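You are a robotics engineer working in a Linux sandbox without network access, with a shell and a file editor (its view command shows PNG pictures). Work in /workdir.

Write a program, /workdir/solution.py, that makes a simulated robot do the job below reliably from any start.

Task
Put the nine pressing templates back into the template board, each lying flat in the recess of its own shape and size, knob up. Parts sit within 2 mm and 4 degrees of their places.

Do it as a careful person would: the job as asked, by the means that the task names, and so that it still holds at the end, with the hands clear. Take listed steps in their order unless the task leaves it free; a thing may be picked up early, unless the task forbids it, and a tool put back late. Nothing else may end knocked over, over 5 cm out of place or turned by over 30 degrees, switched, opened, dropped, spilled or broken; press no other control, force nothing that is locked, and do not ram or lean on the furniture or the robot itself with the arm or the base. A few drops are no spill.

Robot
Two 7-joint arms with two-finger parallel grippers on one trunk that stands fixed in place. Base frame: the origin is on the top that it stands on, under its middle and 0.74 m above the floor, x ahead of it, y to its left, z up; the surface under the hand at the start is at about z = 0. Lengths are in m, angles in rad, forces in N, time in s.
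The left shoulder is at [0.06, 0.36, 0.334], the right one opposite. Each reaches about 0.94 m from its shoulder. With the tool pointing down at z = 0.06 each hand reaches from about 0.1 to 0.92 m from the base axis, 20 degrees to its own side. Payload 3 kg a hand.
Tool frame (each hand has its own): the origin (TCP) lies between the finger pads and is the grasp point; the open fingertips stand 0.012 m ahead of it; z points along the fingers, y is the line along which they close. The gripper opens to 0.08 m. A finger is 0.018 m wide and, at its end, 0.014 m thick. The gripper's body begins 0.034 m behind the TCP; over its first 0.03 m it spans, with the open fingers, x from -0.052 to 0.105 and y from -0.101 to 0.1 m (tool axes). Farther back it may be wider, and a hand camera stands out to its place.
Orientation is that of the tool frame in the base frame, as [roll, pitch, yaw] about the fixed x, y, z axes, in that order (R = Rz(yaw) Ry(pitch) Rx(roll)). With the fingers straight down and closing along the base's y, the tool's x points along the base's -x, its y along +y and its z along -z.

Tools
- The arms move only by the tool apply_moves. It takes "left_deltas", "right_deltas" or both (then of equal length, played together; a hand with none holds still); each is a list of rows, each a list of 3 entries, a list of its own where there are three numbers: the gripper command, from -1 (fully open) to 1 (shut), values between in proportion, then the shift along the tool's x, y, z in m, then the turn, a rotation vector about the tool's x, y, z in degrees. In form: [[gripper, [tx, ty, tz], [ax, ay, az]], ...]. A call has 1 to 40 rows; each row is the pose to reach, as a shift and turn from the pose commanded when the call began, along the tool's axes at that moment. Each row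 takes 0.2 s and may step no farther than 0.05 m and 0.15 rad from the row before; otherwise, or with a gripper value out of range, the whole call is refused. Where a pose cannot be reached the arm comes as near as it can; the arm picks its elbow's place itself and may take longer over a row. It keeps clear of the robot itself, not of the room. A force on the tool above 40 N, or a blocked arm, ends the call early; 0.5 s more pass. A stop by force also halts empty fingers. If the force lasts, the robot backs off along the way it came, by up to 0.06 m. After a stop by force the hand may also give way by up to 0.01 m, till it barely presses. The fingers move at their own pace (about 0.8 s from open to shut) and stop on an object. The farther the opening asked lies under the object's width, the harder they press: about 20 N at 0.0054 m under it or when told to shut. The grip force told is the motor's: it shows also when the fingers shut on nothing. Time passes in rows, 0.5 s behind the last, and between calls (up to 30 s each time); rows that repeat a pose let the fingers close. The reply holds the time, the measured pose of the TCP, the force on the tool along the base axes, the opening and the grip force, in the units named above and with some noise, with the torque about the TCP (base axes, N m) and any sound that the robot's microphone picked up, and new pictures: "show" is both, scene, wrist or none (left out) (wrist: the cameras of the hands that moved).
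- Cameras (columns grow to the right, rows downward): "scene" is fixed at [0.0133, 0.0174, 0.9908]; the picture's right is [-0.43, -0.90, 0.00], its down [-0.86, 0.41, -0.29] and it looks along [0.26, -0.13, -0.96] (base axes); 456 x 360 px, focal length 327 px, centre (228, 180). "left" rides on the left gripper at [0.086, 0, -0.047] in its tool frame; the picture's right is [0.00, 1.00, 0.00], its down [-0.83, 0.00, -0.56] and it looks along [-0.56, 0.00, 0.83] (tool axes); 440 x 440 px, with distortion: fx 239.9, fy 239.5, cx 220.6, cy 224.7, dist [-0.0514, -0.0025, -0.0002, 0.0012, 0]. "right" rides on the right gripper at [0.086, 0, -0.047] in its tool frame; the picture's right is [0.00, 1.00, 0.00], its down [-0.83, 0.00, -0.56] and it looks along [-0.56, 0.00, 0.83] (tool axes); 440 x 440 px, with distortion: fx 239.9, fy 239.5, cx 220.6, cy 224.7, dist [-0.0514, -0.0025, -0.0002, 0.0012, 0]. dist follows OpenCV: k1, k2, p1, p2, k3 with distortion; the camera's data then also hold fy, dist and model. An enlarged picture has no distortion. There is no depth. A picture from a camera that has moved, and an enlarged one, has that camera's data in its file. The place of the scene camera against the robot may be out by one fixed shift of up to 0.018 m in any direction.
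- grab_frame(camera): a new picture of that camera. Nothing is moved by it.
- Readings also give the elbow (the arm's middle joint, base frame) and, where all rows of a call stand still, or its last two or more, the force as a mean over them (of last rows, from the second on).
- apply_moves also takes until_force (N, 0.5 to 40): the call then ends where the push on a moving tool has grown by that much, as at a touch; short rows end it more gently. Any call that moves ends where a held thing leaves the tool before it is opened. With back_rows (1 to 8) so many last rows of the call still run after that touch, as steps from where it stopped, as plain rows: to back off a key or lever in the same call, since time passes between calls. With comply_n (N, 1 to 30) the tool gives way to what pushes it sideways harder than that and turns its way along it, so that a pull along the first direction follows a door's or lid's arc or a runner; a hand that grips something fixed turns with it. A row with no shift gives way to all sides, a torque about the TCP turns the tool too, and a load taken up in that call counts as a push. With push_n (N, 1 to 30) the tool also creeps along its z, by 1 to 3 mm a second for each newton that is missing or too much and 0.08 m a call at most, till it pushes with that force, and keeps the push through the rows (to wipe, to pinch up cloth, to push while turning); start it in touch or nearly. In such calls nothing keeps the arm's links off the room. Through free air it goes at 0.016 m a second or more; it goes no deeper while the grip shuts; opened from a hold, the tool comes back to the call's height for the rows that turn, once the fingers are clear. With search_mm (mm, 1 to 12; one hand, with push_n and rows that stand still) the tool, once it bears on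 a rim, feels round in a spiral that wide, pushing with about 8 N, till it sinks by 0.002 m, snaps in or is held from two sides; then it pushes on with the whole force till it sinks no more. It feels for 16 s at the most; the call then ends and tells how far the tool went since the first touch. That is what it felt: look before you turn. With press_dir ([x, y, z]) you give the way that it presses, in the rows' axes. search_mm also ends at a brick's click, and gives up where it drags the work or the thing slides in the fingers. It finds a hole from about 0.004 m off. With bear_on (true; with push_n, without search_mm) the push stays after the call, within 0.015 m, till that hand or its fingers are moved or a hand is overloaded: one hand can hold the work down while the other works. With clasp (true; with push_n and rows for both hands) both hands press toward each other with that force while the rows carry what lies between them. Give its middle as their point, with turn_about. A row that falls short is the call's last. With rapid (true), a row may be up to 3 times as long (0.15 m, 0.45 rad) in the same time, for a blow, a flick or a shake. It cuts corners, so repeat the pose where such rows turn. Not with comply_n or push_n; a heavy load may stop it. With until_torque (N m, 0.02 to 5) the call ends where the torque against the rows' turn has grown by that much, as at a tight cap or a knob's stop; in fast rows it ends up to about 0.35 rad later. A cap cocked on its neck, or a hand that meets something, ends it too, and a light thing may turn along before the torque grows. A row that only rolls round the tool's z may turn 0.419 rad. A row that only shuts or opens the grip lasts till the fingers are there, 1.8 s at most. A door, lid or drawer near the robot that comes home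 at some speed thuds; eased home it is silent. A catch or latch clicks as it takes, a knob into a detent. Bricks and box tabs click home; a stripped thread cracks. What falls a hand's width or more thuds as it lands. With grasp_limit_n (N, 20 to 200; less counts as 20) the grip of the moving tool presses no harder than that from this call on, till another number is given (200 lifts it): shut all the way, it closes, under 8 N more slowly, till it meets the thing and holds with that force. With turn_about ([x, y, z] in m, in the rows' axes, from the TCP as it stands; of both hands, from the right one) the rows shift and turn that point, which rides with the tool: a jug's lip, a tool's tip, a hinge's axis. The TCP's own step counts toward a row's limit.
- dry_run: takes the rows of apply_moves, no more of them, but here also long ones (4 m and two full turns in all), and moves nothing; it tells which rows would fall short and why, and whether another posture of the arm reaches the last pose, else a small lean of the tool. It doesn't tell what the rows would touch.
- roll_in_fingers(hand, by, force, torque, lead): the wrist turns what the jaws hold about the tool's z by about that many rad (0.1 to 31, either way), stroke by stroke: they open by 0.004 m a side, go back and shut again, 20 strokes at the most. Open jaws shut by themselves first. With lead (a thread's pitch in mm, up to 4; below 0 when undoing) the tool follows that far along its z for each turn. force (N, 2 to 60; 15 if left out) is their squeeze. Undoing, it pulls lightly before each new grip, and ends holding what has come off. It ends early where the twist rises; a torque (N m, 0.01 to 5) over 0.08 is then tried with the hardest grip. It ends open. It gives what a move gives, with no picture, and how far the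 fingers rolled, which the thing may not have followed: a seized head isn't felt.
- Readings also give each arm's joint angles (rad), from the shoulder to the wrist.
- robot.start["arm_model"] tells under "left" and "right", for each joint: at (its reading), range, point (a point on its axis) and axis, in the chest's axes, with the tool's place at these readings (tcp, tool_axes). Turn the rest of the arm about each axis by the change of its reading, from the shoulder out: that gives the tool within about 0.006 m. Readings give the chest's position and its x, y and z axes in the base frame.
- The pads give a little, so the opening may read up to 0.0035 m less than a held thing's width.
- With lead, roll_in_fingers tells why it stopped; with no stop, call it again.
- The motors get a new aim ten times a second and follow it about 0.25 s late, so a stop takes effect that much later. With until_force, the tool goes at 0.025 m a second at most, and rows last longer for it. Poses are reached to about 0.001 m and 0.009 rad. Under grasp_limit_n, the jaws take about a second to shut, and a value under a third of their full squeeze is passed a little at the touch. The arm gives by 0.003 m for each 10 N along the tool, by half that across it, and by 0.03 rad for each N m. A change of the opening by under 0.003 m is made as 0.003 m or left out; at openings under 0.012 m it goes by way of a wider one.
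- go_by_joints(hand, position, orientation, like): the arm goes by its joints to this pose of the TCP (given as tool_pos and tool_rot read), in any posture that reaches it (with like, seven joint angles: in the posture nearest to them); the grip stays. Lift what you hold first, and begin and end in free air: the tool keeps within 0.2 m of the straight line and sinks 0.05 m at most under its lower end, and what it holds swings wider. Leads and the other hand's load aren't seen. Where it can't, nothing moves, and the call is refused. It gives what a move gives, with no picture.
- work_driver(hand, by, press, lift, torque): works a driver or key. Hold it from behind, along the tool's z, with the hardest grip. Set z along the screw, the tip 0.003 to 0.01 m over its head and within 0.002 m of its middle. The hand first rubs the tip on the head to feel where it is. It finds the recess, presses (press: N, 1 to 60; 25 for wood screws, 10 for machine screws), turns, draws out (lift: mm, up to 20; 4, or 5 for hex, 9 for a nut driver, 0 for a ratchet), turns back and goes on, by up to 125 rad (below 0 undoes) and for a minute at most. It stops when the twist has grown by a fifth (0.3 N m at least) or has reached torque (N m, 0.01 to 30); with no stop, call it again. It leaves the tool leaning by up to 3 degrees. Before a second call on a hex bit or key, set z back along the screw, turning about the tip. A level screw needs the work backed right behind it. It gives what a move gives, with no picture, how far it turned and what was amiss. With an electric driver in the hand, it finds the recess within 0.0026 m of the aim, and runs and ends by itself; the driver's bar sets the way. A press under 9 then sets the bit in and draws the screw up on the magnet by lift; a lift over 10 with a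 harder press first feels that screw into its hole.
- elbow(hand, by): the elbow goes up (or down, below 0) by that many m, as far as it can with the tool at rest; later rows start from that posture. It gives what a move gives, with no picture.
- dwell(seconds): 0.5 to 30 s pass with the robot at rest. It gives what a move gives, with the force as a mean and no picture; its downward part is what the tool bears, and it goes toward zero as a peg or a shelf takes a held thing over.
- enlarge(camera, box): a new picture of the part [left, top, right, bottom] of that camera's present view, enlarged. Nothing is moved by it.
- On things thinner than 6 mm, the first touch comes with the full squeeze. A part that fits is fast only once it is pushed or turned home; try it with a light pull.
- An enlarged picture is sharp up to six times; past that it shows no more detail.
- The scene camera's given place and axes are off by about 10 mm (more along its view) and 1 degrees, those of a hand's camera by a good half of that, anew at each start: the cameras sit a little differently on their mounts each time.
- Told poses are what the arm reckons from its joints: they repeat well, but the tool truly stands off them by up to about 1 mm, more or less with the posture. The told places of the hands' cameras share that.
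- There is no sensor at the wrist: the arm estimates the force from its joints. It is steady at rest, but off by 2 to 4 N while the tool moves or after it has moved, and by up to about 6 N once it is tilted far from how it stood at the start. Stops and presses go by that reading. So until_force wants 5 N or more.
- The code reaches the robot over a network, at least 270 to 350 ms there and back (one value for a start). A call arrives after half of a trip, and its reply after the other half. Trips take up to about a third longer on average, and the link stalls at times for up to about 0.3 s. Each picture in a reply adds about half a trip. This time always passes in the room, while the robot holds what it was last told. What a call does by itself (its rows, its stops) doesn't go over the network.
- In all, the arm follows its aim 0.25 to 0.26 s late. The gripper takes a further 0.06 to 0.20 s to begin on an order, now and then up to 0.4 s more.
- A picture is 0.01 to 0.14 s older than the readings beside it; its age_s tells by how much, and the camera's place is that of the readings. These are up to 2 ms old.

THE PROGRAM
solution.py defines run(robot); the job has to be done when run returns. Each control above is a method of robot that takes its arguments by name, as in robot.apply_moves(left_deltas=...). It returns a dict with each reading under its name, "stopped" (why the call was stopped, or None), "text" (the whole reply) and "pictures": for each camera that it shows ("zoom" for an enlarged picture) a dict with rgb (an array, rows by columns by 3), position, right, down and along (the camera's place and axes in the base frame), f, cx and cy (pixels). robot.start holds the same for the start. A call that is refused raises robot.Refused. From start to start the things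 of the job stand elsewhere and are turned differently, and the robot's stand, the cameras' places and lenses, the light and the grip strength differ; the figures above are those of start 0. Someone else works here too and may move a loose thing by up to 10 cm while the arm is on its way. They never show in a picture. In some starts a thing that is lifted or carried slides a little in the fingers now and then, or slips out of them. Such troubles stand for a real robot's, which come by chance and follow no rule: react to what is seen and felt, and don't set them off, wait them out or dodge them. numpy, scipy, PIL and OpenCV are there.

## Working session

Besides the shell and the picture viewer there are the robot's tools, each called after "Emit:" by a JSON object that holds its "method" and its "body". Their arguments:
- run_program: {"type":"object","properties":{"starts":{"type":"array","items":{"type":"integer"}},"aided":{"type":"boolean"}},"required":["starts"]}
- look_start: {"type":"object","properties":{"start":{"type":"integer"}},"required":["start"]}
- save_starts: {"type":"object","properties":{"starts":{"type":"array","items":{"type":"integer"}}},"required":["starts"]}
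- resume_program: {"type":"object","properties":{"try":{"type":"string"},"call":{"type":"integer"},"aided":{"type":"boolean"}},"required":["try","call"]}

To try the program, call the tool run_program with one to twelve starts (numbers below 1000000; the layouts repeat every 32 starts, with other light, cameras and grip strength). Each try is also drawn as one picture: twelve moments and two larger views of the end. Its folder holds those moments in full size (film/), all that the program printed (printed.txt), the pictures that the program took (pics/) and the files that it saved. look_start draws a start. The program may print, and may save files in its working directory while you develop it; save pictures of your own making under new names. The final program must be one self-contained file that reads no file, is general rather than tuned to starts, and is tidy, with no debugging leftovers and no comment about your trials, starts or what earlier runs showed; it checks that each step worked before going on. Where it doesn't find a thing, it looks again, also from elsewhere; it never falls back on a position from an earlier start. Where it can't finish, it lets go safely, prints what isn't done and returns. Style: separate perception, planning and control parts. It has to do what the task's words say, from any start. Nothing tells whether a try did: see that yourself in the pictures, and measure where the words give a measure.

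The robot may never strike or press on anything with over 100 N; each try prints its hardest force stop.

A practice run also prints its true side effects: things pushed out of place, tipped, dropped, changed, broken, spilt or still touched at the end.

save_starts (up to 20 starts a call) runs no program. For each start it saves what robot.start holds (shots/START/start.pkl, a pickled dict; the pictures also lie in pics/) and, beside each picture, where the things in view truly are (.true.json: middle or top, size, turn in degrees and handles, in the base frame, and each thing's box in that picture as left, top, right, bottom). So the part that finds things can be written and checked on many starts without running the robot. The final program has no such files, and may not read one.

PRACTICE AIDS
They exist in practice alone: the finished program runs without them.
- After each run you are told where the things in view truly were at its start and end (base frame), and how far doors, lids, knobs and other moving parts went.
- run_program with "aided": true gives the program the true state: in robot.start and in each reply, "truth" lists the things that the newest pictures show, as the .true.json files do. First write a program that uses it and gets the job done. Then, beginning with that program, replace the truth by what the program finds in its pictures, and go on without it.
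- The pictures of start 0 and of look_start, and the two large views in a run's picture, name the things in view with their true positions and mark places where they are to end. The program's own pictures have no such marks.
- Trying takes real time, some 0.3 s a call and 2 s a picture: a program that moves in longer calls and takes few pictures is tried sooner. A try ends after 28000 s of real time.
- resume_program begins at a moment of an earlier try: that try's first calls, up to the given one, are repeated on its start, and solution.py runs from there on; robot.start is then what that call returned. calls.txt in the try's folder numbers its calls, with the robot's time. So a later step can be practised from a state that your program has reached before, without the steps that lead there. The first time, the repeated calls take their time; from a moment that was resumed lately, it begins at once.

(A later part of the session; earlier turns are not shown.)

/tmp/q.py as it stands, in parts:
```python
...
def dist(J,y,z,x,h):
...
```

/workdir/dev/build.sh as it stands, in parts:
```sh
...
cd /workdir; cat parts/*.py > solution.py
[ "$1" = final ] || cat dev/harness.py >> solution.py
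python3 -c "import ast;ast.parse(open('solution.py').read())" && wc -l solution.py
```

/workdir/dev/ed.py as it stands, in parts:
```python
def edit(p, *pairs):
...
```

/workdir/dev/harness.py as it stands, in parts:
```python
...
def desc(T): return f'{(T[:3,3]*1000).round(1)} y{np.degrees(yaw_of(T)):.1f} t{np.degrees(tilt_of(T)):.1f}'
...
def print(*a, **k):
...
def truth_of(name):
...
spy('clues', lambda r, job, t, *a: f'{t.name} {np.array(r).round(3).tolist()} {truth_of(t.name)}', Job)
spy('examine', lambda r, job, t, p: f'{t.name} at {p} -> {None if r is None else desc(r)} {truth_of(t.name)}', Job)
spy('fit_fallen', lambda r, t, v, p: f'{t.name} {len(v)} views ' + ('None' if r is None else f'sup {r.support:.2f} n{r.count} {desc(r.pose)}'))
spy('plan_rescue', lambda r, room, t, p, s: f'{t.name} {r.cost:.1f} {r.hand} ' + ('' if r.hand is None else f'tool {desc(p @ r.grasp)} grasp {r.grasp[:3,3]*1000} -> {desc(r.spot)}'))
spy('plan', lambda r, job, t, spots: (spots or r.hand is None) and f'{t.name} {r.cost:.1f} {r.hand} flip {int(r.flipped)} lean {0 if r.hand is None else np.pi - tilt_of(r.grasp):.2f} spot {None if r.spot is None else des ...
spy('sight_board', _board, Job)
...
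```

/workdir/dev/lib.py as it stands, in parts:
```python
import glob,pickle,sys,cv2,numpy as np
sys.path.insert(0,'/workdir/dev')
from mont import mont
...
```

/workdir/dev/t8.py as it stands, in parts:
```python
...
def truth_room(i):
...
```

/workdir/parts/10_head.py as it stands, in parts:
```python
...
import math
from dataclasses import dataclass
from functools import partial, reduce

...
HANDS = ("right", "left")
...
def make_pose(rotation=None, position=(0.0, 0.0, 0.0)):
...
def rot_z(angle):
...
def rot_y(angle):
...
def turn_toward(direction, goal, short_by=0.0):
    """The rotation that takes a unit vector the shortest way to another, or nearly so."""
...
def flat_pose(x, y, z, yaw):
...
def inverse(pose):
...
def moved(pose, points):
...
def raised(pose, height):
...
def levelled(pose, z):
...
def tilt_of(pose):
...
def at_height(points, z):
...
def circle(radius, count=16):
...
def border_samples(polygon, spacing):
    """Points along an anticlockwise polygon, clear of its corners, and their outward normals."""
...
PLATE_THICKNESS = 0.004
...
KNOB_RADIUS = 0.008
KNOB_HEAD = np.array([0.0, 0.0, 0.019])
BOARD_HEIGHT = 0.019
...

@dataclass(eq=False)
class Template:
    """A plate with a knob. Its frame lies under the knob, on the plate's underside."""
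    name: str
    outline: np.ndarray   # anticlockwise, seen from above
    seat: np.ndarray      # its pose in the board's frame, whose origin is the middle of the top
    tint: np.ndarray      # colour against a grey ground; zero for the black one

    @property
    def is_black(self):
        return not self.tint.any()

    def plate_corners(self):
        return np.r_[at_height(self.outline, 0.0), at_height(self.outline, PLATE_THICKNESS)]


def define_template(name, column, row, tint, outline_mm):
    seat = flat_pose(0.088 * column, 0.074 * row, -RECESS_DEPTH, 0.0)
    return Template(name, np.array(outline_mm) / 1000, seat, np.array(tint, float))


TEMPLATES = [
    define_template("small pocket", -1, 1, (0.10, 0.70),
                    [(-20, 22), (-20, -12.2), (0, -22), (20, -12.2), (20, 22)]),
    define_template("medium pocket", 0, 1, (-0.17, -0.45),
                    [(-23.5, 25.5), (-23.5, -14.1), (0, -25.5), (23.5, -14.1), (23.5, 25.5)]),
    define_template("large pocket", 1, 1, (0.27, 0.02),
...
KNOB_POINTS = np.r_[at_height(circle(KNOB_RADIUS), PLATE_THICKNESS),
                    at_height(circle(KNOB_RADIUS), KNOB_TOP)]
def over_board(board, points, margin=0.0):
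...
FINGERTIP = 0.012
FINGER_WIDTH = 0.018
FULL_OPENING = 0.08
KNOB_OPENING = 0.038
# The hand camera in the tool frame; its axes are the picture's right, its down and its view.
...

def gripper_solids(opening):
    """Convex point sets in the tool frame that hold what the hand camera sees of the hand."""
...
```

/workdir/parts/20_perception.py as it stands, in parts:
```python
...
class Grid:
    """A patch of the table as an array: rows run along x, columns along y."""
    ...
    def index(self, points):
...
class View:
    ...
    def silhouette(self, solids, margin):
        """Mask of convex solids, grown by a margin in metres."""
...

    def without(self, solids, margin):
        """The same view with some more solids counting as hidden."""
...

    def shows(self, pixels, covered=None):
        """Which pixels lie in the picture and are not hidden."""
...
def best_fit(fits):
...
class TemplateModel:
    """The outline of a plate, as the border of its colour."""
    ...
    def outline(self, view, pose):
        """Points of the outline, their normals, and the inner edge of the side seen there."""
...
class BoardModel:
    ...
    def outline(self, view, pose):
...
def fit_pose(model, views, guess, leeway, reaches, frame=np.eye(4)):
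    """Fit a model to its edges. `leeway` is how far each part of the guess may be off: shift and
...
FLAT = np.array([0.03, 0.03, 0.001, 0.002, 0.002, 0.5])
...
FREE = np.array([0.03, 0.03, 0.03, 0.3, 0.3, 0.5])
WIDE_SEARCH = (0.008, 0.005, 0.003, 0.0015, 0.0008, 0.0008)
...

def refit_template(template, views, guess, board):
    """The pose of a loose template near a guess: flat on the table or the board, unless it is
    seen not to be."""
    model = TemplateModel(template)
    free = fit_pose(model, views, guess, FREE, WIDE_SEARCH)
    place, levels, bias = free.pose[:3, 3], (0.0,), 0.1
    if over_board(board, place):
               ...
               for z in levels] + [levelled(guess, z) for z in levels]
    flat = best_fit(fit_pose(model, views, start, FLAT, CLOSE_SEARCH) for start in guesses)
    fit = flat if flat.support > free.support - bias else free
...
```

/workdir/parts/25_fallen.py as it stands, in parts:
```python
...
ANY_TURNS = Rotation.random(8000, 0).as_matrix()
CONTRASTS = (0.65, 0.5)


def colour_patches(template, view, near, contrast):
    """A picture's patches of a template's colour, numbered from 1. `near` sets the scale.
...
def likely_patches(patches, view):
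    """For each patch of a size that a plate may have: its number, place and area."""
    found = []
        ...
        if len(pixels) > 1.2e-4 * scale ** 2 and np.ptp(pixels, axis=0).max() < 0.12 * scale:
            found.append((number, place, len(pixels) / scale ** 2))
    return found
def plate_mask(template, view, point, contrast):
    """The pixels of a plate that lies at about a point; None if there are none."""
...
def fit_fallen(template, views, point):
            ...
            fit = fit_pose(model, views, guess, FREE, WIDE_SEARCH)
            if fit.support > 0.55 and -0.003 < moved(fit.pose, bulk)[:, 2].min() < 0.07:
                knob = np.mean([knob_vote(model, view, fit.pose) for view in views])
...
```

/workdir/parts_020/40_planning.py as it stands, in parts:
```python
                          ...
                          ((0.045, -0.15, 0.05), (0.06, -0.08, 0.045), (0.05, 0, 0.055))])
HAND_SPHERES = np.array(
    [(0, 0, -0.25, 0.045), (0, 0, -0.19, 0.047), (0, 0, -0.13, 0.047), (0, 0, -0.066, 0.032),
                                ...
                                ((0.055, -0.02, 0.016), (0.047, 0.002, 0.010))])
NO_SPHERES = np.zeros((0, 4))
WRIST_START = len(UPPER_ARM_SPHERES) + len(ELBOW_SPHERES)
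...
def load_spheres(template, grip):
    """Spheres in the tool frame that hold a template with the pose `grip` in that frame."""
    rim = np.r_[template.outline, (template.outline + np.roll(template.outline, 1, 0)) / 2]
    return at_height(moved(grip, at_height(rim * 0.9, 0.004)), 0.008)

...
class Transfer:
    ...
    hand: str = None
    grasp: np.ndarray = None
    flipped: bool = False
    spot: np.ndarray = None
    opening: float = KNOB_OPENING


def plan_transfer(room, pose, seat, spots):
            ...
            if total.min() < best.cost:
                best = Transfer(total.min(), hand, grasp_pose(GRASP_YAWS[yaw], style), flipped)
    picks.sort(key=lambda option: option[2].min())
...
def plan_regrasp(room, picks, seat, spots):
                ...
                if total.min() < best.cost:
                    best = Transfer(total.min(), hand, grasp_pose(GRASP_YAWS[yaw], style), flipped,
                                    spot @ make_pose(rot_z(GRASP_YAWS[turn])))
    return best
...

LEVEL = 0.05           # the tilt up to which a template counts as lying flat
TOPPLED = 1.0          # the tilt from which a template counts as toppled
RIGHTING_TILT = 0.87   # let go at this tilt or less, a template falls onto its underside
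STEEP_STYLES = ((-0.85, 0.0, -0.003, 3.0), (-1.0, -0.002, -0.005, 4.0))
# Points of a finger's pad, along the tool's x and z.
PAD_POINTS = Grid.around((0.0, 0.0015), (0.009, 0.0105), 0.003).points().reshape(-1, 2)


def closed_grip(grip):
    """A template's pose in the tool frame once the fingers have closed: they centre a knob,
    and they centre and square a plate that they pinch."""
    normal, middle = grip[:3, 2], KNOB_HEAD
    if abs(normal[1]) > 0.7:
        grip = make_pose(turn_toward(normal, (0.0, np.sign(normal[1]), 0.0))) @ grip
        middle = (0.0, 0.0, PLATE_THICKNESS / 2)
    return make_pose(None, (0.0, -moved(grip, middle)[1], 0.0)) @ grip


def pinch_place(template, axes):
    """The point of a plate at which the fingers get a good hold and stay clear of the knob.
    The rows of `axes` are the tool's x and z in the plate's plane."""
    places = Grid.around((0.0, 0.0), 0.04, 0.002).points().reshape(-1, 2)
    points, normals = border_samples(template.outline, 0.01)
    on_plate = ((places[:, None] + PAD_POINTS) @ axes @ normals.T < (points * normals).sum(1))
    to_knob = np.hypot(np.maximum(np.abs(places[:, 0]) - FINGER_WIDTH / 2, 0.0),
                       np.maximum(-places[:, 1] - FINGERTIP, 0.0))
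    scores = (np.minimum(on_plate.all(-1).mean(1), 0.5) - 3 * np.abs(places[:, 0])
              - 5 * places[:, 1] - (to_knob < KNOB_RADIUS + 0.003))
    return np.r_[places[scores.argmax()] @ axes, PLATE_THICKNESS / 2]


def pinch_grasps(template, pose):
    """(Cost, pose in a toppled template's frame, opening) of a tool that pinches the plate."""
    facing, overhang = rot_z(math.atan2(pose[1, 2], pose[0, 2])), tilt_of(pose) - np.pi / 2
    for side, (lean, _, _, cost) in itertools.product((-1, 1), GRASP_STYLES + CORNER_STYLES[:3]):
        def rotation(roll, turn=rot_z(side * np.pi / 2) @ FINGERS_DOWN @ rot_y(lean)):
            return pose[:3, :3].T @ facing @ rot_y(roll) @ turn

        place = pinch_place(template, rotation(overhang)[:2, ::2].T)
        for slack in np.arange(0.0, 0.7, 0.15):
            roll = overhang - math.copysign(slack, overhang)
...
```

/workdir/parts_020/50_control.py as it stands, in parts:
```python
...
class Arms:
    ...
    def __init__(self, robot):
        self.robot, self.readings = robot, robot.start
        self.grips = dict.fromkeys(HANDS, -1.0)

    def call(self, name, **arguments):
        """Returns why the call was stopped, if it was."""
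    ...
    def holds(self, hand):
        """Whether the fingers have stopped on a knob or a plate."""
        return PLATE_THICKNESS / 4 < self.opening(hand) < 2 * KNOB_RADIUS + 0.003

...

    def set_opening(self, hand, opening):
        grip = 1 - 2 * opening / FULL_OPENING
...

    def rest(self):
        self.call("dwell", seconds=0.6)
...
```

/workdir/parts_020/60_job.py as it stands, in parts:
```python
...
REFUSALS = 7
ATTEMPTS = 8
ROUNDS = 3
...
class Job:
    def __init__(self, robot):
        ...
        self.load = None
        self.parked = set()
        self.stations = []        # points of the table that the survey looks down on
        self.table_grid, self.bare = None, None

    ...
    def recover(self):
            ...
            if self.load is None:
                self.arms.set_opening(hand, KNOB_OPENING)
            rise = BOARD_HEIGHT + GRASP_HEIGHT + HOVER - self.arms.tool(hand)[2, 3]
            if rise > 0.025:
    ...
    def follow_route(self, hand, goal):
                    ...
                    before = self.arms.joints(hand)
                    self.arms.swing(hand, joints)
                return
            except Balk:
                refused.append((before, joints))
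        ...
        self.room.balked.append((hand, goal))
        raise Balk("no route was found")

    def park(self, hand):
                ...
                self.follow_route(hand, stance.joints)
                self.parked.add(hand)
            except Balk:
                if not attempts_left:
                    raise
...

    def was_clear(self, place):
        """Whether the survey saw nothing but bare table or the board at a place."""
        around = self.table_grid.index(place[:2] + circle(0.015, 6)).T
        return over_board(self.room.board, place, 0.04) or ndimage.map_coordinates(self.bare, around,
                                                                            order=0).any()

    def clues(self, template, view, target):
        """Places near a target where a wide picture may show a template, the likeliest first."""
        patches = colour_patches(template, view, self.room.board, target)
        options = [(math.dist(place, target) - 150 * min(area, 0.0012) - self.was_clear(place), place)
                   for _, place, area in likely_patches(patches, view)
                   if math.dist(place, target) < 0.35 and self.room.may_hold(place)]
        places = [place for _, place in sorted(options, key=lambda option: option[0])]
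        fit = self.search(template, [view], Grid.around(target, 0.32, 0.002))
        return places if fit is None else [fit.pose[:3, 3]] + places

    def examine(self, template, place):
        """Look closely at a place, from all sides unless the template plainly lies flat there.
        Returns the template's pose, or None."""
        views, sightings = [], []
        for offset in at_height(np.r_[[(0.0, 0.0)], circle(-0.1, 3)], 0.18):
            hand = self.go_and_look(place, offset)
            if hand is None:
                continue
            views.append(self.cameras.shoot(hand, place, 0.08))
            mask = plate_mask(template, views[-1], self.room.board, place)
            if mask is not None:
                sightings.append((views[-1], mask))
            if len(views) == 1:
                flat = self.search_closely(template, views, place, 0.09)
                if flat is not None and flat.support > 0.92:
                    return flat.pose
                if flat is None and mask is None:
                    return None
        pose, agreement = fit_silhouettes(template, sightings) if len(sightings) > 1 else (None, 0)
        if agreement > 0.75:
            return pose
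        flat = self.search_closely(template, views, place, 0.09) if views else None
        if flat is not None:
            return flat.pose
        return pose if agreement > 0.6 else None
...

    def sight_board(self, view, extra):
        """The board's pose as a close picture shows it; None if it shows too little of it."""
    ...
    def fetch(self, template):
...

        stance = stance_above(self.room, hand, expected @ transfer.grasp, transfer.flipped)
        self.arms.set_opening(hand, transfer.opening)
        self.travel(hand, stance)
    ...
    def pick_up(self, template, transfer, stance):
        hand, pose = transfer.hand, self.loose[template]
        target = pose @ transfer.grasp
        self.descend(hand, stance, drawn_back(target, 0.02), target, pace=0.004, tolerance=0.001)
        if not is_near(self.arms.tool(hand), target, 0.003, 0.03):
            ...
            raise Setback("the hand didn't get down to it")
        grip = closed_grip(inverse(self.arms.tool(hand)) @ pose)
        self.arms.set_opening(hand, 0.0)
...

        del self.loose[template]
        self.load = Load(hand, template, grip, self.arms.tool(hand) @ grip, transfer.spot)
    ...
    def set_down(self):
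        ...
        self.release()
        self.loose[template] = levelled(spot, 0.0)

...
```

```bash
cd /workdir && cat > /tmp/ed4.py <<'EOF'
import sys; sys.path.insert(0,'/workdir/dev')
from ed import edit
edit('parts/25_fallen.py',('fit.support > 0.55 and','fit.support > 0.53 and'))
edit('parts/20_perception.py',
(('    def without(self','    def shows('),''),
('''def refit_template(''','''def without_felt(template, view, board, recesses):
    """For the black template, a view in which the recesses of some templates count as hidden,
    since it doesn't stand out against their felt."""
    if template.is_black:
        floors = [moved(board @ other.seat, other.plate_corners()) for other in recesses]
        view = copy.copy(view)
        view.hidden = view.hidden | view.silhouette(floors, 0.001)
    return view


def refit_template('''),
('''    model = TemplateModel(template)
    free = fit_pose(model, views, guess, FREE, WIDE_SEARCH)''','''    model = TemplateModel(template)
    plain = [without_felt(template, view, board, set(TEMPLATES) - {template}) for view in views]
    free = fit_pose(model, plain, guess, FREE, WIDE_SEARCH)'''),
('best_fit(fit_pose(model, views, start, FLAT','best_fit(fit_pose(model, plain, start, FLAT'))

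edit('parts/40_planning.py',
(('HAND_SPHERES = np.array(','NO_SPHERES'),'''HAND_SPHERES = np.r_[
    [(0, 0, -0.25, 0.045), (0, 0, -0.19, 0.047), (0, 0, -0.13, 0.047), (0, 0, -0.066, 0.032),
     (0.055, 0, -0.082, 0.018), (0.086, 0, -0.058, 0.022)],
    [(x, side * y, z, r) for side in (-1, 1) for x, y, z, r in
     ((0.045, 0.045, -0.13, 0.028), (0, 0.035, -0.066, 0.032), (0, 0.07, -0.066, 0.032),
      (0, 0.085, -0.052, 0.019), (-0.04, 0.01, -0.051, 0.013), (-0.04, 0.01, -0.068, 0.013),
      (0.099, 0.012, -0.04, 0.0085))],
    finger_spheres(KNOB_OPENING)]
'''),
('''    rim = np.r_[template.outline, (template.outline + np.roll(template.outline, 1, 0)) / 2]
    return at_height(moved(grip, at_height(rim * 0.9, 0.004)), 0.008)''',
'''    rim = np.r_[template.outline, (template.outline + np.roll(template.outline, 1, 0)) / 2]
    return at_height(moved(grip, np.r_[at_height(rim * 0.9, 0.004), [KNOB_HEAD]]), 0.008)'''),
(('LEVEL = 0.05 ',None),'''LEVEL = 0.05           # the tilt up to which a template counts as lying flat
TOPPLED = 1.0          # the tilt from which a template counts as toppled
RIGHTING_TILT = 0.87   # let go at this tilt or less, a template falls onto its underside
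SIDE_TILT = 2.2        # let go at this tilt, it comes to lie on its side
STEEPEST_LEAN = 1.15
PLAIN_STYLES = GRASP_STYLES + CORNER_STYLES[:3]
STEEP_STYLES = ((-0.85, 0.0, -0.003, 3.0), (-1.0, -0.002, -0.005, 4.0))
# Points of a finger's pad, along the tool's x and z.
PAD_POINTS = Grid.around((0.0, 0.0015), (0.009, 0.0105), 0.003).points().reshape(-1, 2)


def closed_grip(grip, hold):
    """A template's pose in the tool frame once the fingers have closed about its point `hold`.
    They centre that point, and they square a plate that they pinch by its faces."""
    normal = grip[:3, 2]
    if abs(normal[1]) > 0.7:
        grip = make_pose(turn_toward(normal, (0.0, np.sign(normal[1]), 0.0))) @ grip
    return make_pose(None, (0.0, -moved(grip, hold)[1], 0.0)) @ grip


def pinch_place(template, axes):
    """The point of a plate at which the fingers get a good hold and stay clear of the knob.
    The rows of `axes` are the tool's x and z in the plate's plane."""
    places = Grid.around((0.0, 0.0), 0.04, 0.002).points().reshape(-1, 2)
    points, normals = border_samples(template.outline, 0.01)
    on_plate = ((places[:, None] + PAD_POINTS) @ axes @ normals.T < (points * normals).sum(1))
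    to_knob = np.hypot(np.maximum(np.abs(places[:, 0]) - FINGER_WIDTH / 2, 0.0),
                       np.maximum(-places[:, 1] - FINGERTIP, 0.0))
    scores = (np.minimum(on_plate.all(-1).mean(1), 0.5) - 3 * np.abs(places[:, 0])
              - 5 * places[:, 1] - (to_knob < KNOB_RADIUS + 0.003))
    return np.r_[places[scores.argmax()] @ axes, PLATE_THICKNESS / 2]


def face_grasps(template, pose):
    """Grasps that pinch the two faces of a toppled template's plate."""
    facing, overhang = rot_z(math.atan2(pose[1, 2], pose[0, 2])), tilt_of(pose) - np.pi / 2
    for side, (lean, _, _, cost) in itertools.product((-1, 1), PLAIN_STYLES):
        def rotation(roll, turn=rot_z(side * np.pi / 2) @ FINGERS_DOWN @ rot_y(lean)):
            return pose[:3, :3].T @ facing @ rot_y(roll) @ turn

        place = pinch_place(template, rotation(overhang)[:2, ::2].T)
        for slack in np.arange(0.0, 0.7, 0.15):
            roll = overhang - math.copysign(slack, overhang)
            yield Grasp(make_pose(rotation(roll), place), cost + 6 * slack, place, PLATE_THICKNESS)


def spans(template):
    """(Middle, direction, width) of the ways across a plate from an edge to what lies opposite."""
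    for start, end in zip(template.outline, np.roll(template.outline, -1, 0)):
        length = math.dist(start, end)
        along = (end - start) / length
        outward = np.array([along[1], -along[0]])
        depths = (start - template.outline) @ outward
        width = depths.max()
        opposite = template.outline[depths > width - 0.0005].mean(0)
        if 0.003 < (opposite - start) @ along < length - 0.003 and width < FULL_OPENING - 0.014:
            yield (np.r_[opposite + outward * width / 2, PLATE_THICKNESS / 2], np.r_[outward, 0.0],
                   width)


def edge_grasps(template, pose):
    """Grasps across the plate of a template that is toppled or stands on its knob."""
    bulk, down = np.r_[template.plate_corners(), KNOB_POINTS], -pose[2, :3]
    for (middle, across, width), side in itertools.product(spans(template), (-1, 1)):
        if abs(across @ down) > 0.45:
            continue
        x_axis = np.cross(side * across, down) / np.linalg.norm(np.cross(across, down))
        rotation = np.c_[x_axis, side * across, np.cross(x_axis, side * across)]
        for lean, _, _, cost in PLAIN_STYLES:
            tool = make_pose(rotation @ rot_y(lean), middle)
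            if moved(inverse(tool), bulk)[:, 2].min() > 0.004 - PALM:
                yield Grasp(tool, cost + 0.5, middle, width, min(width + 0.022, FULL_OPENING))


def lying_knob_grasps(template, pose):
    """Grasps of a toppled template's knob, which a narrow plate leaves free."""
    facing = rot_z(math.atan2(-pose[1, 2], -pose[0, 2]))
    floor = moved(pose, template.plate_corners())[:, 2].min()
    for lean, cost in ((0.4, 0.0), (0.25, 0.5)):
        if tilt_of(pose) - lean < 1.6:
            tool = make_pose(facing @ FINGERS_DOWN @ rot_y(-lean), moved(pose, KNOB_HEAD))
            lowest = moved(tool, (FINGER_WIDTH / 2, 0.0, FINGERTIP))[2]
            yield Grasp(inverse(pose) @ drawn_back(tool, max(floor + 0.001 - lowest, 0.0)), cost)


def cornered_grasps(pose):
    """Grasps of an upright template's knob: steep ones, and wide ones that draw the knob in."""
    for style in GRASP_STYLES + CORNER_STYLES + STEEP_STYLES:
        for tool in (grasp_pose(yaw, style) for yaw in GRASP_YAWS[::2]):
            if style not in GRASP_STYLES:
                yield Grasp(tool, style[-1])
            for aside in (-0.028, 0.028) if tilt_of(pose) < LEVEL else ():
                yield Grasp(tool @ make_pose(None, (0.0, aside, 0.0)), style[-1] + 3.0,
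                            opening=FULL_OPENING)


def release_pose(template, grip):
    """The cost and the pose, over the origin, of letting a held template go: as level and as low
    as the hand allows, or else on its side."""
    upright = make_pose(FINGERS_DOWN) @ grip
    bulk, held = np.r_[template.plate_corners(), KNOB_POINTS], tilt_of(upright)
    options = []
    for tilt in np.minimum(np.r_[np.linspace(0.0, RIGHTING_TILT, 5), SIDE_TILT], held):
        if held - tilt < STEEPEST_LEAN:
            pose = make_pose(turn_toward(upright[:3, 2], (0.0, 0.0, 1.0), tilt) @ upright[:3, :3])
            hand = moved(pose @ inverse(grip), HAND_SPHERES[:, :3])[:, 2] - HAND_SPHERES[:, 3]
            lowest = moved(pose, bulk)[:, 2].min()
            fall = max(lowest + 0.005 - hand.min(), 0.0)
            options.append((1.5 * tilt + 100 * fall + 3.0 * (tilt > TOPPLED),
                            raised(pose, fall - lowest)))
    return min(options, key=lambda option: option[0])


def plan_release(room, hand, template, grip, spots):
    """The best pose over one of the spots in which to let a held template go, if there is one."""
    pose, flipped = release_pose(template, grip)[1], is_flipped(room.joints[hand])
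    poses = [spot @ make_pose(rot_z(yaw)) @ pose for spot in spots for yaw in GRASP_YAWS[::3]]
    costs = [stance_above(room, hand, pose @ inverse(grip), flipped).cost for pose in poses]
    return poses[np.argmin(costs)] if np.isfinite(costs).any() else None


def plan_rescue(room, template, pose, spots):
    """The best way to take a template anyhow and leave it on a spot, if possible knob up."""
    grasps = cornered_grasps(pose)
    if tilt_of(pose) > TOPPLED:
        grasps = itertools.chain(*(kind(template, pose)
                                   for kind in (lying_knob_grasps, face_grasps, edge_grasps)))
    picks = []
    for grasp in grasps:
        if room.admits(pose @ grasp.tool, finger_spheres(grasp.opening)):
            cost = grasp.cost + release_pose(template, grasp.grip())[0]
            picks += [Transfer(cost + stance.cost + HAND_COSTS[hand], hand, grasp, flipped)
                      for hand in HANDS for flipped, stance in
                      enumerate(stances_above(room, hand, pose @ grasp.tool))
                      if stance.joints is not None]
    for pick in sorted(picks, key=lambda pick: pick.cost)[:8]:
        pick.spot = plan_release(room, pick.hand, template, pick.grasp.grip(), spots)
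        if pick.spot is not None:
            return pick
    return Transfer(np.inf)
'''),
('''@dataclass
class Transfer:''','''@dataclass
class Grasp:
    """Where the tool goes in a template's frame, and what the fingers close on."""
    tool: np.ndarray
    cost: float = 0.0
    hold: tuple = KNOB_HEAD           # the point that comes to lie midway between the fingers
    width: float = 2 * KNOB_RADIUS
    opening: float = KNOB_OPENING     # of the fingers as they come

    def grip(self):
        """The template's pose in the tool frame once the fingers have closed. They centre what
        they hold, and they square a plate that they pinch by its faces."""
        grip = inverse(self.tool)
        normal = grip[:3, 2]
        if abs(normal[1]) > 0.7:
            grip = make_pose(turn_toward(normal, (0.0, np.sign(normal[1]), 0.0))) @ grip
        return make_pose(None, (0.0, -moved(grip, self.hold)[1], 0.0)) @ grip


@dataclass
class Transfer:'''),
('    grasp: np.ndarray = None\n','    grasp: Grasp = None\n'),
('    spot: np.ndarray = None\n    opening: float = KNOB_OPENING\n','    spot: np.ndarray = None\n'),
('''                best = Transfer(total.min(), hand, grasp_pose(GRASP_YAWS[yaw], style), flipped)''',
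'''                grasp = Grasp(grasp_pose(GRASP_YAWS[yaw], style))
                best = Transfer(total.min(), hand, grasp, flipped)'''),
('''                    best = Transfer(total.min(), hand, grasp_pose(GRASP_YAWS[yaw], style), flipped,
                                    spot @ make_pose(rot_z(GRASP_YAWS[turn])))''',
'''                    best = Transfer(total.min(), hand, Grasp(grasp_pose(GRASP_YAWS[yaw], style)),
                                    flipped, spot @ make_pose(rot_z(GRASP_YAWS[turn])))'''),
)
edit('parts/40_planning.py',(('def closed_grip','def pinch_place'),''))
edit('parts/10_head.py',
('KNOB_HEAD = np.array([0.0, 0.0, 0.019])','KNOB_HEAD = (0.0, 0.0, 0.019)'),
('FINGER_WIDTH = 0.018\n','FINGER_WIDTH = 0.018\nPALM = 0.034   # how far behind the TCP the gripper\'s body begins\n'),
('def gripper_solids','''def finger_spheres(opening):
    """Spheres (x, y, z, radius) in the tool frame that hold the fingers."""
    return np.array([(0.0, side * (opening / 2 + y), z, radius) for side in (-1, 1)
                     for y, z, radius in ((0.015, -0.02, 0.016), (0.007, 0.002, 0.010))])


def gripper_solids'''))
edit('parts/50_control.py',
('''        self.grips = dict.fromkeys(HANDS, -1.0)
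''','''        self.grips = dict.fromkeys(HANDS, -1.0)
        self.spreads = dict.fromkeys(HANDS, FULL_OPENING)   # how wide the fingers last opened
'''),
('''        """Whether the fingers have stopped on a knob or a plate."""
        return PLATE_THICKNESS / 4 < self.opening(hand) < 2 * KNOB_RADIUS + 0.003''',
'''        """Whether shut fingers have something between them."""
        return self.opening(hand) > PLATE_THICKNESS / 4'''),
(('    def set_opening','    def rest'),'''    def command_fingers(self, hand, grip):
        if grip != self.grips[hand]:
            self.grips[hand] = grip
            self.call("apply_moves", **{hand + "_deltas": [self.row(hand, np.zeros(6))]},
                      show="none")

    def open(self, hand, spread=None):
        """Open the fingers, as wide as last time unless told otherwise."""
        self.spreads[hand] = spread or self.spreads[hand]
        self.command_fingers(hand, 1 - 2 * self.spreads[hand] / FULL_OPENING)

    def shut(self, hand):
        self.command_fingers(hand, 1.0)

'''))
edit('parts/60_job.py',
('ATTEMPTS = 8','ATTEMPTS = 10'),
('''        self.parked = set()
''','''        self.parked = set()
        self.trails = {hand: [] for hand in HANDS}   # the postures that led from a parking place
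'''),
('''                self.arms.set_opening(hand, KNOB_OPENING)
            rise''','''                self.arms.open(hand)
            rise'''),
('''                    self.arms.swing(hand, joints)
                return''','''                    self.arms.swing(hand, joints)
                    self.trails[hand].append(before)
                return'''),
('''        raise Balk("no route was found")
''','''        self.leave_dead_end(hand, load)
        raise Balk("no route was found")

    def leave_dead_end(self, hand, load):
        """Go back the way that an arm came until a route to where that way began is open."""
        trail = self.trails[hand]
        while trail and plan_route(self.room, hand, trail[0], load, []) is None:
            self.arms.swing(hand, trail[-1])
            trail.pop()
            self.update_room()
'''),
('''                self.parked.add(hand)
''','''                self.parked.add(hand)
                self.trails[hand].clear()
'''),
(('    def was_clear','    def sight_board'),'''    def was_clear(self, place):
        """Whether the survey saw nothing but bare table or the board at a place."""
        around = self.table_grid.index(place[:2] + circle(0.015, 6)).T
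        return (over_board(self.room.board, place, 0.04)
                or ndimage.map_coordinates(self.bare, around, order=0).any())

    def without_felt(self, template, view):
        return without_felt(template, view, self.room.board, set(TEMPLATES) - self.seated)

    def clues(self, template, view, target, anywhere):
        """Places near a target where a wide picture may show a template, the likeliest first.
        Unless `anywhere`, a patch of its colour counts only where the table was clear before."""
        plain = self.without_felt(template, view)
        patches = likely_patches(colour_patches(template, plain, target, CONTRASTS[0]), plain)
        patches.sort(key=lambda patch: math.dist(patch.place, target) - self.was_clear(patch.place)
                     - 150 * min(patch.area, 0.0012))
        places = [place for _, place, _ in patches if math.dist(place, target) < 0.35
                  and self.room.may_hold(place) and (anywhere or self.was_clear(place))]
        fit = self.search(template, [view], Grid.around(target, 0.32, 0.002))
        return places if fit is None else [fit.pose[:3, 3]] + places

    def examine(self, template, place):
        """Look closely at a place, from all sides unless the template plainly lies flat there.
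        Returns the template's fit, or None."""
        views, plain = [], []
        for offset in at_height(np.r_[[(0.0, 0.0)], circle(-0.1, 3)], 0.18):
            hand = self.go_and_look(place, offset)
            if hand is None:
                continue
            views.append(self.cameras.shoot(hand, place, 0.08))
            plain.append(self.without_felt(template, views[-1]))
            if len(views) == 1:
                flat = self.search_closely(template, views, place, 0.09)
                if flat is not None and flat.support > 0.92:
                    return flat
                if flat is None and all(plate_mask(template, plain[0], place, contrast) is None
                                        for contrast in CONTRASTS):
                    return None
        fallen = fit_fallen(template, plain, place)
        if fallen is not None and tilt_of(fallen.pose) > TOPPLED and fallen.support > 0.75:
            return fallen
        flat = self.search_closely(template, views, place, 0.09) if views else None
        return flat if flat and (not fallen or flat.support > fallen.support - 0.05) else fallen

    def find(self, template):
        """Look for a template below the hand that was used last, then all over the table."""
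        busy = min(HANDS, key=lambda hand: hand in self.parked)
        here = self.arms.tool(busy)[:3, 3] * (1, 1, 0)
        stations = sorted(self.stations, key=lambda station: np.linalg.norm(station - here))
        sights, examined = [(here, (0.0, 0.0, 0.3), False)], []
        for offset, anywhere in (((0.0, 0.0, 0.36), False), ((-0.1, 0.1, 0.3), True)):
            sights += [(station, offset, anywhere) for station in stations]
        for target, offset, anywhere in sights:
            hand = self.go_and_look(target, offset)
            if hand is None:
                continue
            fresh = (place for place in
                     self.clues(template, self.cameras.shoot(hand), target, anywhere)
                     if all(math.dist(place, other) > 0.03 for other in examined))
            for place in itertools.islice(fresh, 2):
                examined.append(place)
                fit = self.examine(template, place)
                if fit is not None:
                    self.note_loose(template, fit.pose)
                    return
        raise Impasse("it wasn't found")

'''),
('expected @ transfer.grasp, transfer.flipped)','expected @ transfer.grasp.tool, transfer.flipped)'),
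('self.arms.set_opening(hand, transfer.opening)','self.arms.open(hand, transfer.grasp.opening)'),
('''        hand, pose = transfer.hand, self.loose[template]
        target = pose @ transfer.grasp
''','''        hand, grasp, pose = transfer.hand, transfer.grasp, self.loose[template]
        target = pose @ grasp.tool
'''),
(('        grip = closed_grip(inverse(self','        del self.loose[template]'),'''        grip = replace(grasp, tool=inverse(pose) @ self.arms.tool(hand)).grip()
        self.arms.shut(hand)
        if not self.arms.holds(hand) or abs(self.arms.opening(hand) - grasp.width) > 0.005:
            raise Setback("the fingers didn't close on it")

'''),
('''        self.arms.set_opening(hand, KNOB_OPENING)
        self.withdraw(hand)''','''        self.arms.open(hand)
        self.withdraw(hand)'''),
('''        self.loose[template] = levelled(spot, 0.0)''','''        if tilt_of(spot) < TOPPLED:
            self.loose[template] = levelled(spot, 0.0)'''),
)
edit('parts/25_fallen.py',
('''    """For each patch of a size that a plate may have: its number, place and area."""''','''    """The patches of a size that a plate may have."""'''),
('found.append((number, place, len(pixels) / scale ** 2))','found.append(Patch(number, place, len(pixels) / scale ** 2))'),
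('CONTRASTS = (0.65, 0.5)\n','CONTRASTS = (0.65, 0.5)\n\nPatch = namedtuple("Patch", "number place area")\n'))
edit('parts/10_head.py',('from dataclasses import dataclass\n','from collections import namedtuple\nfrom dataclasses import dataclass, replace\n'))
edit('dev/harness.py',("-> {None if r is None else desc(r)} {truth_of(t.name)}', Job)","-> {None if r is None else desc(r.pose)} {truth_of(t.name)}', Job)"),
("f'tool {desc(p @ r.grasp)} grasp {r.grasp[:3,3]*1000} ->","f'tool {desc(p @ r.grasp.tool)} grasp {r.grasp.tool[:3,3]*1000} w{r.grasp.width*1000:.0f} o{r.grasp.opening*1000:.0f} ->"),
("tilt_of(r.grasp)","tilt_of(r.grasp.tool)"))
EOF
python3 /tmp/ed4.py && sh dev/build.sh && grep -n "set_opening" parts/* dev/e40.py; cat > dev/e33.py <<'EOF'
from t8 import *
from scipy.spatial import ConvexHull
def rests(t):
    P=np.r_[t.plate_corners(),KNOB_POINTS];h=ConvexHull(P);out=[]
    for eq,sx in zip(h.equations,h.simplices):
        n=eq[:3]
        if 0.05<n[2] and not any(n@o>0.98 for o in out):
            on=P[np.abs(P@n+eq[3])<3e-4];
            if (on[:,2]<0.005).sum()>=2 or n[2]>0.999: out.append(n)
    for n in out:
        R=turn_toward(n+(1e-4,0,0),(0,0,-1.));yield make_pose(R,(0,0,-(P@R.T)[:,2].min()))
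if __name__=='__main__':
  rng=np.random.default_rng(0)
  for i in map(int,sys.argv[1:]):
    r,poses=truth_room(i);spots=[flat_pose(*q[:2,3],0,0) for u,q in poses.items()][:6]
    for t in TEMPLATES:
        for p in list(rests(t))[:9]:
            ob=rng.random()<0.4
            q=list(poses.values())[rng.integers(len(poses))][:2,3];pose=flat_pose(*q,0,rng.uniform(0,6.3))@p;r.knobs=np.zeros((0,3))
            if ob:
                r.knobs=np.array([moved(r.board@o.seat,(0,0,0.016)) for o in TEMPLATES if o is not t and rng.random()<0.6]+[(9,9,9)])
                for _ in range(99):
                    pose=r.board@flat_pose(*rng.uniform(-1,1,2)*(0.11,0.09),0,rng.uniform(0,6.3))@p
                    P=np.r_[at_height(np.r_[t.outline,border_samples(t.outline,0.005)[0],t.outline*0.5],0),KNOB_POINTS]
                    if cdist(moved(pose,P)[:,:2],r.knobs[:,:2]).min()>0.01: break
            t0=time.time();tr=plan_rescue(r,t,pose,spots)
            if tr.hand is None: print(t.name[:8].ljust(8),f'{np.degrees(tilt_of(pose)):.0f} NONE',pose[:3,3],ob);continue
            g=tr.grasp;tool=pose@g.tool
            print(t.name[:8].ljust(8),f'{np.degrees(tilt_of(pose)):.0f} {"B" if ob else " "} cost {tr.cost:.1f} {tr.hand} w{g.width*1000:.0f} tooltilt {180-np.degrees(tilt_of(tool)):.0f} z {tool[2,3]*1000:.0f} rel tilt {np.degrees(tilt_of(tr.spot)):.0f} hand {180-np.degrees(tilt_of(tr.spot@inverse(g.grip()))):.0f} fall {moved(tr.spot,np.r_[t.plate_corners(),KNOB_POINTS])[:,2].min()*1000:.0f} {time.time()-t0:.1f}s')
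EOF
timeout 550 python3 dev/e33.py 0 2>&1
```

```text
2634 solution.py
dev/e40.py:27:        self.arms.set_opening(load.hand, KNOB_OPENING); self.arms.rest()
small po 121   cost 3.2 right w4 tooltilt 34 z 37 rel tilt 50 hand 40 fall 2 0.7s
small po 125 B cost 1.7 right w4 tooltilt 35 z 58 rel tilt 50 hand 40 fall 3 1.9s
small po 121   cost 3.5 left w4 tooltilt 34 z 38 rel tilt 50 hand 40 fall 0 1.4s
small po 120   cost 6.0 right w4 tooltilt 52 z 37 rel tilt 50 hand 40 fall 2 0.6s
small po 120 B cost 2.9 right w4 tooltilt 30 z 59 rel tilt 50 hand 40 fall 3 1.5s
small po 180 B cost 7.0 right w44 tooltilt 0 z 41 rel tilt 126 hand 54 fall 1 1.2s
medium p 128 B cost 3.8 right w4 tooltilt 46 z 59 rel tilt 50 hand 40 fall 0 1.8s
medium p 131 B cost 2.1 right w4 tooltilt 41 z 58 rel tilt 50 hand 40 fall 0 2.2s
medium p 128   cost 1.6 right w4 tooltilt 38 z 40 rel tilt 50 hand 40 fall 0 1.9s
medium p 127   cost 2.1 right w4 tooltilt 37 z 44 rel tilt 50 hand 40 fall 0 1.4s
medium p 127   cost 2.5 left w4 tooltilt 37 z 44 rel tilt 50 hand 40 fall 0 1.7s
medium p 180 B cost 8.1 right w47 tooltilt 0 z 41 rel tilt 180 hand 0 fall 0 1.4s
large po 134   cost 1.8 right w4 tooltilt 44 z 43 rel tilt 50 hand 40 fall 0 1.1s
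large po 136 B cost 3.3 right w4 tooltilt 29 z 60 rel tilt 50 hand 40 fall 0 1.0s
large po 134 B cost 1.6 right w4 tooltilt 44 z 60 rel tilt 50 hand 40 fall 0 1.4s
large po 132   cost 10.6 left w4 tooltilt 22 z 46 rel tilt 50 hand 40 fall 0 0.6s
large po 132   cost 1.6 right w4 tooltilt 42 z 46 rel tilt 50 hand 40 fall 0 1.6s
large po 180   cost 7.0 right w54 tooltilt 0 z 22 rel tilt 180 hand 0 fall 0 1.3s
red coll 141 B cost 7.5 left w37 tooltilt 49 z 53 rel tilt 50 hand 43 fall 9 0.8s
red coll 119   cost 2.5 right w4 tooltilt 32 z 35 rel tilt 50 hand 40 fall 0 1.4s
red coll 116   cost 8.3 left w4 tooltilt 49 z 33 rel tilt 50 hand 40 fall 0 0.6s
red coll 133   cost 3.5 right w4 tooltilt 26 z 38 rel tilt 50 hand 40 fall 0 1.2s
red coll 109 B cost 1.3 right w16 tooltilt 23 z 35 rel tilt 25 hand 61 fall 2 1.8s
red coll 180 B cost 7.2 right w37 tooltilt 0 z 41 rel tilt 126 hand 54 fall 3 0.8s
round po 132 B cost 2.1 right w4 tooltilt 42 z 60 rel tilt 50 hand 40 fall 0 2.1s
round po 132   cost 1.6 right w4 tooltilt 42 z 41 rel tilt 50 hand 40 fall 0 1.7s
round po 132   cost 5.4 left w4 tooltilt 43 z 40 rel tilt 50 hand 40 fall 0 1.9s
round po 135   cost 8.5 left w4 tooltilt 52 z 34 rel tilt 50 hand 40 fall 0 0.7s
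round po 136   cost 6.1 left w4 tooltilt 25 z 41 rel tilt 50 hand 40 fall 0 2.0s
round po 132   cost 2.1 right w4 tooltilt 42 z 41 rel tilt 50 hand 40 fall 0 2.2s
round po 135 B cost 3.0 right w4 tooltilt 37 z 61 rel tilt 50 hand 40 fall 0 1.7s
round po 136   cost 2.8 right w4 tooltilt 37 z 42 rel tilt 50 hand 40 fall 0 1.9s
round po 180   cost 7.0 right w52 tooltilt 0 z 22 rel tilt 180 hand 0 fall 0 1.9s
green co 133   cost 2.4 right w4 tooltilt 35 z 40 rel tilt 50 hand 40 fall 0 1.9s
green co 116 B cost 3.3 right w4 tooltilt 22 z 60 rel tilt 50 hand 40 fall 0 1.7s
green co 141   cost 5.2 left w4 tooltilt 26 z 41 rel tilt 50 hand 40 fall 0 1.5s
green co 109   cost 2.5 right w16 tooltilt 23 z 16 rel tilt 25 hand 61 fall 2 1.6s
green co 119   cost 3.1 right w4 tooltilt 25 z 35 rel tilt 50 hand 40 fall 0 1.4s
green co 180   cost 11.2 right w37 tooltilt 21 z 22 rel tilt 126 hand 33 fall 0 0.5s
cuff     144   cost 6.2 right w4 tooltilt 55 z 38 rel tilt 50 hand 40 fall 0 0.8s
cuff     112   cost 3.2 right w4 tooltilt 26 z 32 rel tilt 50 hand 40 fall 2 1.5s
cuff     144 B cost 3.3 right w4 tooltilt 37 z 64 rel tilt 50 hand 40 fall 0 1.5s
cuff     139   cost 3.1 right w4 tooltilt 41 z 43 rel tilt 50 hand 40 fall 0 0.9s
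cuff     139   cost 3.5 left w4 tooltilt 41 z 43 rel tilt 50 hand 40 fall 0 1.0s
cuff     112   cost 2.7 right w4 tooltilt 26 z 32 rel tilt 50 hand 40 fall 4 1.2s
cuff     180 B cost 8.9 right w32 tooltilt 29 z 41 rel tilt 126 hand 25 fall 0 0.6s
placket  144   cost 6.7 right w4 tooltilt 20 z 42 rel tilt 50 hand 40 fall 0 0.8s
placket  134   cost 4.8 left w4 tooltilt 37 z 41 rel tilt 50 hand 40 fall 0 0.8s
placket  101   cost 1.9 right w16 tooltilt 14 z 15 rel tilt 37 hand 50 fall 0 1.4s
placket  134   cost 9.0 right w4 tooltilt 51 z 40 rel tilt 50 hand 40 fall 0 1.0s
placket  101   cost 2.0 right w16 tooltilt 23 z 16 rel tilt 25 hand 53 fall 0 1.5s
placket  180 B cost 7.6 right w24 tooltilt 0 z 41 rel tilt 126 hand 54 fall 0 1.1s
flap     140   cost 4.2 right w4 tooltilt 24 z 44 rel tilt 50 hand 40 fall 0 1.4s
flap     112   cost 3.8 right w4 tooltilt 52 z 26 rel tilt 50 hand 40 fall 0 0.9s
flap     113 B cost 4.3 right w4 tooltilt 16 z 58 rel tilt 50 hand 40 fall 0 0.9s
flap     140   cost 5.7 right w4 tooltilt 44 z 41 rel tilt 50 hand 40 fall 0 0.9s
flap     113 B cost 2.3 right w4 tooltilt 27 z 58 rel tilt 50 hand 40 fall 0 1.4s
flap     180   cost 9.9 right w64 tooltilt 49 z 22 rel tilt 126 hand 5 fall 0 0.6s
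```

```bash
cd /workdir && cat > /tmp/ed5.py <<'EOF'
import sys; sys.path.insert(0,'/workdir/dev')
from ed import edit
edit('parts/40_planning.py',
('''            if moved(inverse(tool), bulk)[:, 2].min() > 0.004 - PALM:
''','''            fits = moved(inverse(tool), bulk)[:, 2].min() > 0.004 - PALM
            if fits and tilt_of(tool) > 0.15:   # the slant sets the way that it is to be turned
'''))
EOF
python3 /tmp/ed5.py && sed -i 's/self.arms.set_opening(load.hand, KNOB_OPENING)/self.arms.open(load.hand)/' dev/e40.py dev/e34.py && sh dev/build.sh && sed -i 's/for p in list(rests(t))\[:9\]:/for p in [p for p in rests(t) if tilt_of(p)>3][:1]*2 if len(sys.argv)>2 else list(rests(t))[:9]:/' dev/e33.py && timeout 550 python3 dev/e33.py 0 5 2>&1 | head -24; sh dev/xb.sh dev/e40.py
```

```text
2635 solution.py
small po 180   cost 10.2 right w44 tooltilt 49 z 22 rel tilt 126 hand 5 fall 0 0.6s
small po 180 B cost 8.1 right w40 tooltilt 11 z 41 rel tilt 126 hand 42 fall 0 1.0s
medium p 180   cost 9.0 right w47 tooltilt 49 z 22 rel tilt 126 hand 5 fall 0 1.1s
medium p 180   cost 10.2 right w51 tooltilt 49 z 22 rel tilt 126 hand 5 fall 0 0.6s
large po 180 B cost 8.1 right w58 tooltilt 11 z 41 rel tilt 126 hand 42 fall 0 0.9s
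large po 180 B cost 8.1 right w58 tooltilt 11 z 41 rel tilt 126 hand 42 fall 0 0.9s
red coll 180 B cost 7.9 right w37 tooltilt 14 z 41 rel tilt 126 hand 40 fall 1 0.7s
red coll 180 NONE [ 0.24 -0.12  0.02] False
round po 180   cost 8.9 right w52 tooltilt 49 z 22 rel tilt 126 hand 5 fall 0 1.7s
round po 180   cost 8.9 right w52 tooltilt 49 z 22 rel tilt 126 hand 5 fall 0 1.3s
green co 180 NONE [0.1  0.04 0.02] False
green co 180   cost 8.1 right w37 tooltilt 11 z 22 rel tilt 126 hand 42 fall 0 0.7s
cuff     180   cost 8.1 right w32 tooltilt 11 z 22 rel tilt 126 hand 42 fall 0 1.2s
cuff     180   cost 8.2 right w32 tooltilt 11 z 22 rel tilt 126 hand 42 fall 0 0.9s
placket  180   cost 9.1 right w24 tooltilt 29 z 22 rel tilt 126 hand 25 fall 0 1.0s
placket  180   cost 8.5 right w24 tooltilt 11 z 22 rel tilt 126 hand 42 fall 0 0.7s
flap     180   cost 9.4 right w34 tooltilt 29 z 22 rel tilt 126 hand 25 fall 0 0.7s
flap     180   cost 9.3 right w64 tooltilt 29 z 22 rel tilt 126 hand 25 fall 0 0.8s
small po 180 B cost 8.5 right w40 tooltilt 11 z 41 rel tilt 126 hand 42 fall 1 0.9s
small po 180   cost 9.1 right w40 tooltilt 49 z 22 rel tilt 126 hand 5 fall 0 0.6s
medium p 180 B cost 8.1 right w47 tooltilt 11 z 41 rel tilt 126 hand 42 fall 0 0.8s
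medium p 180   cost 8.6 right w47 tooltilt 11 z 22 rel tilt 126 hand 42 fall 0 0.9s
large po 180   cost 9.0 right w58 tooltilt 11 z 22 rel tilt 126 hand 42 fall 0 0.5s
large po 180   cost 9.8 right w54 tooltilt 49 z 22 rel tilt 126 hand 5 fall 0 0.5s
```

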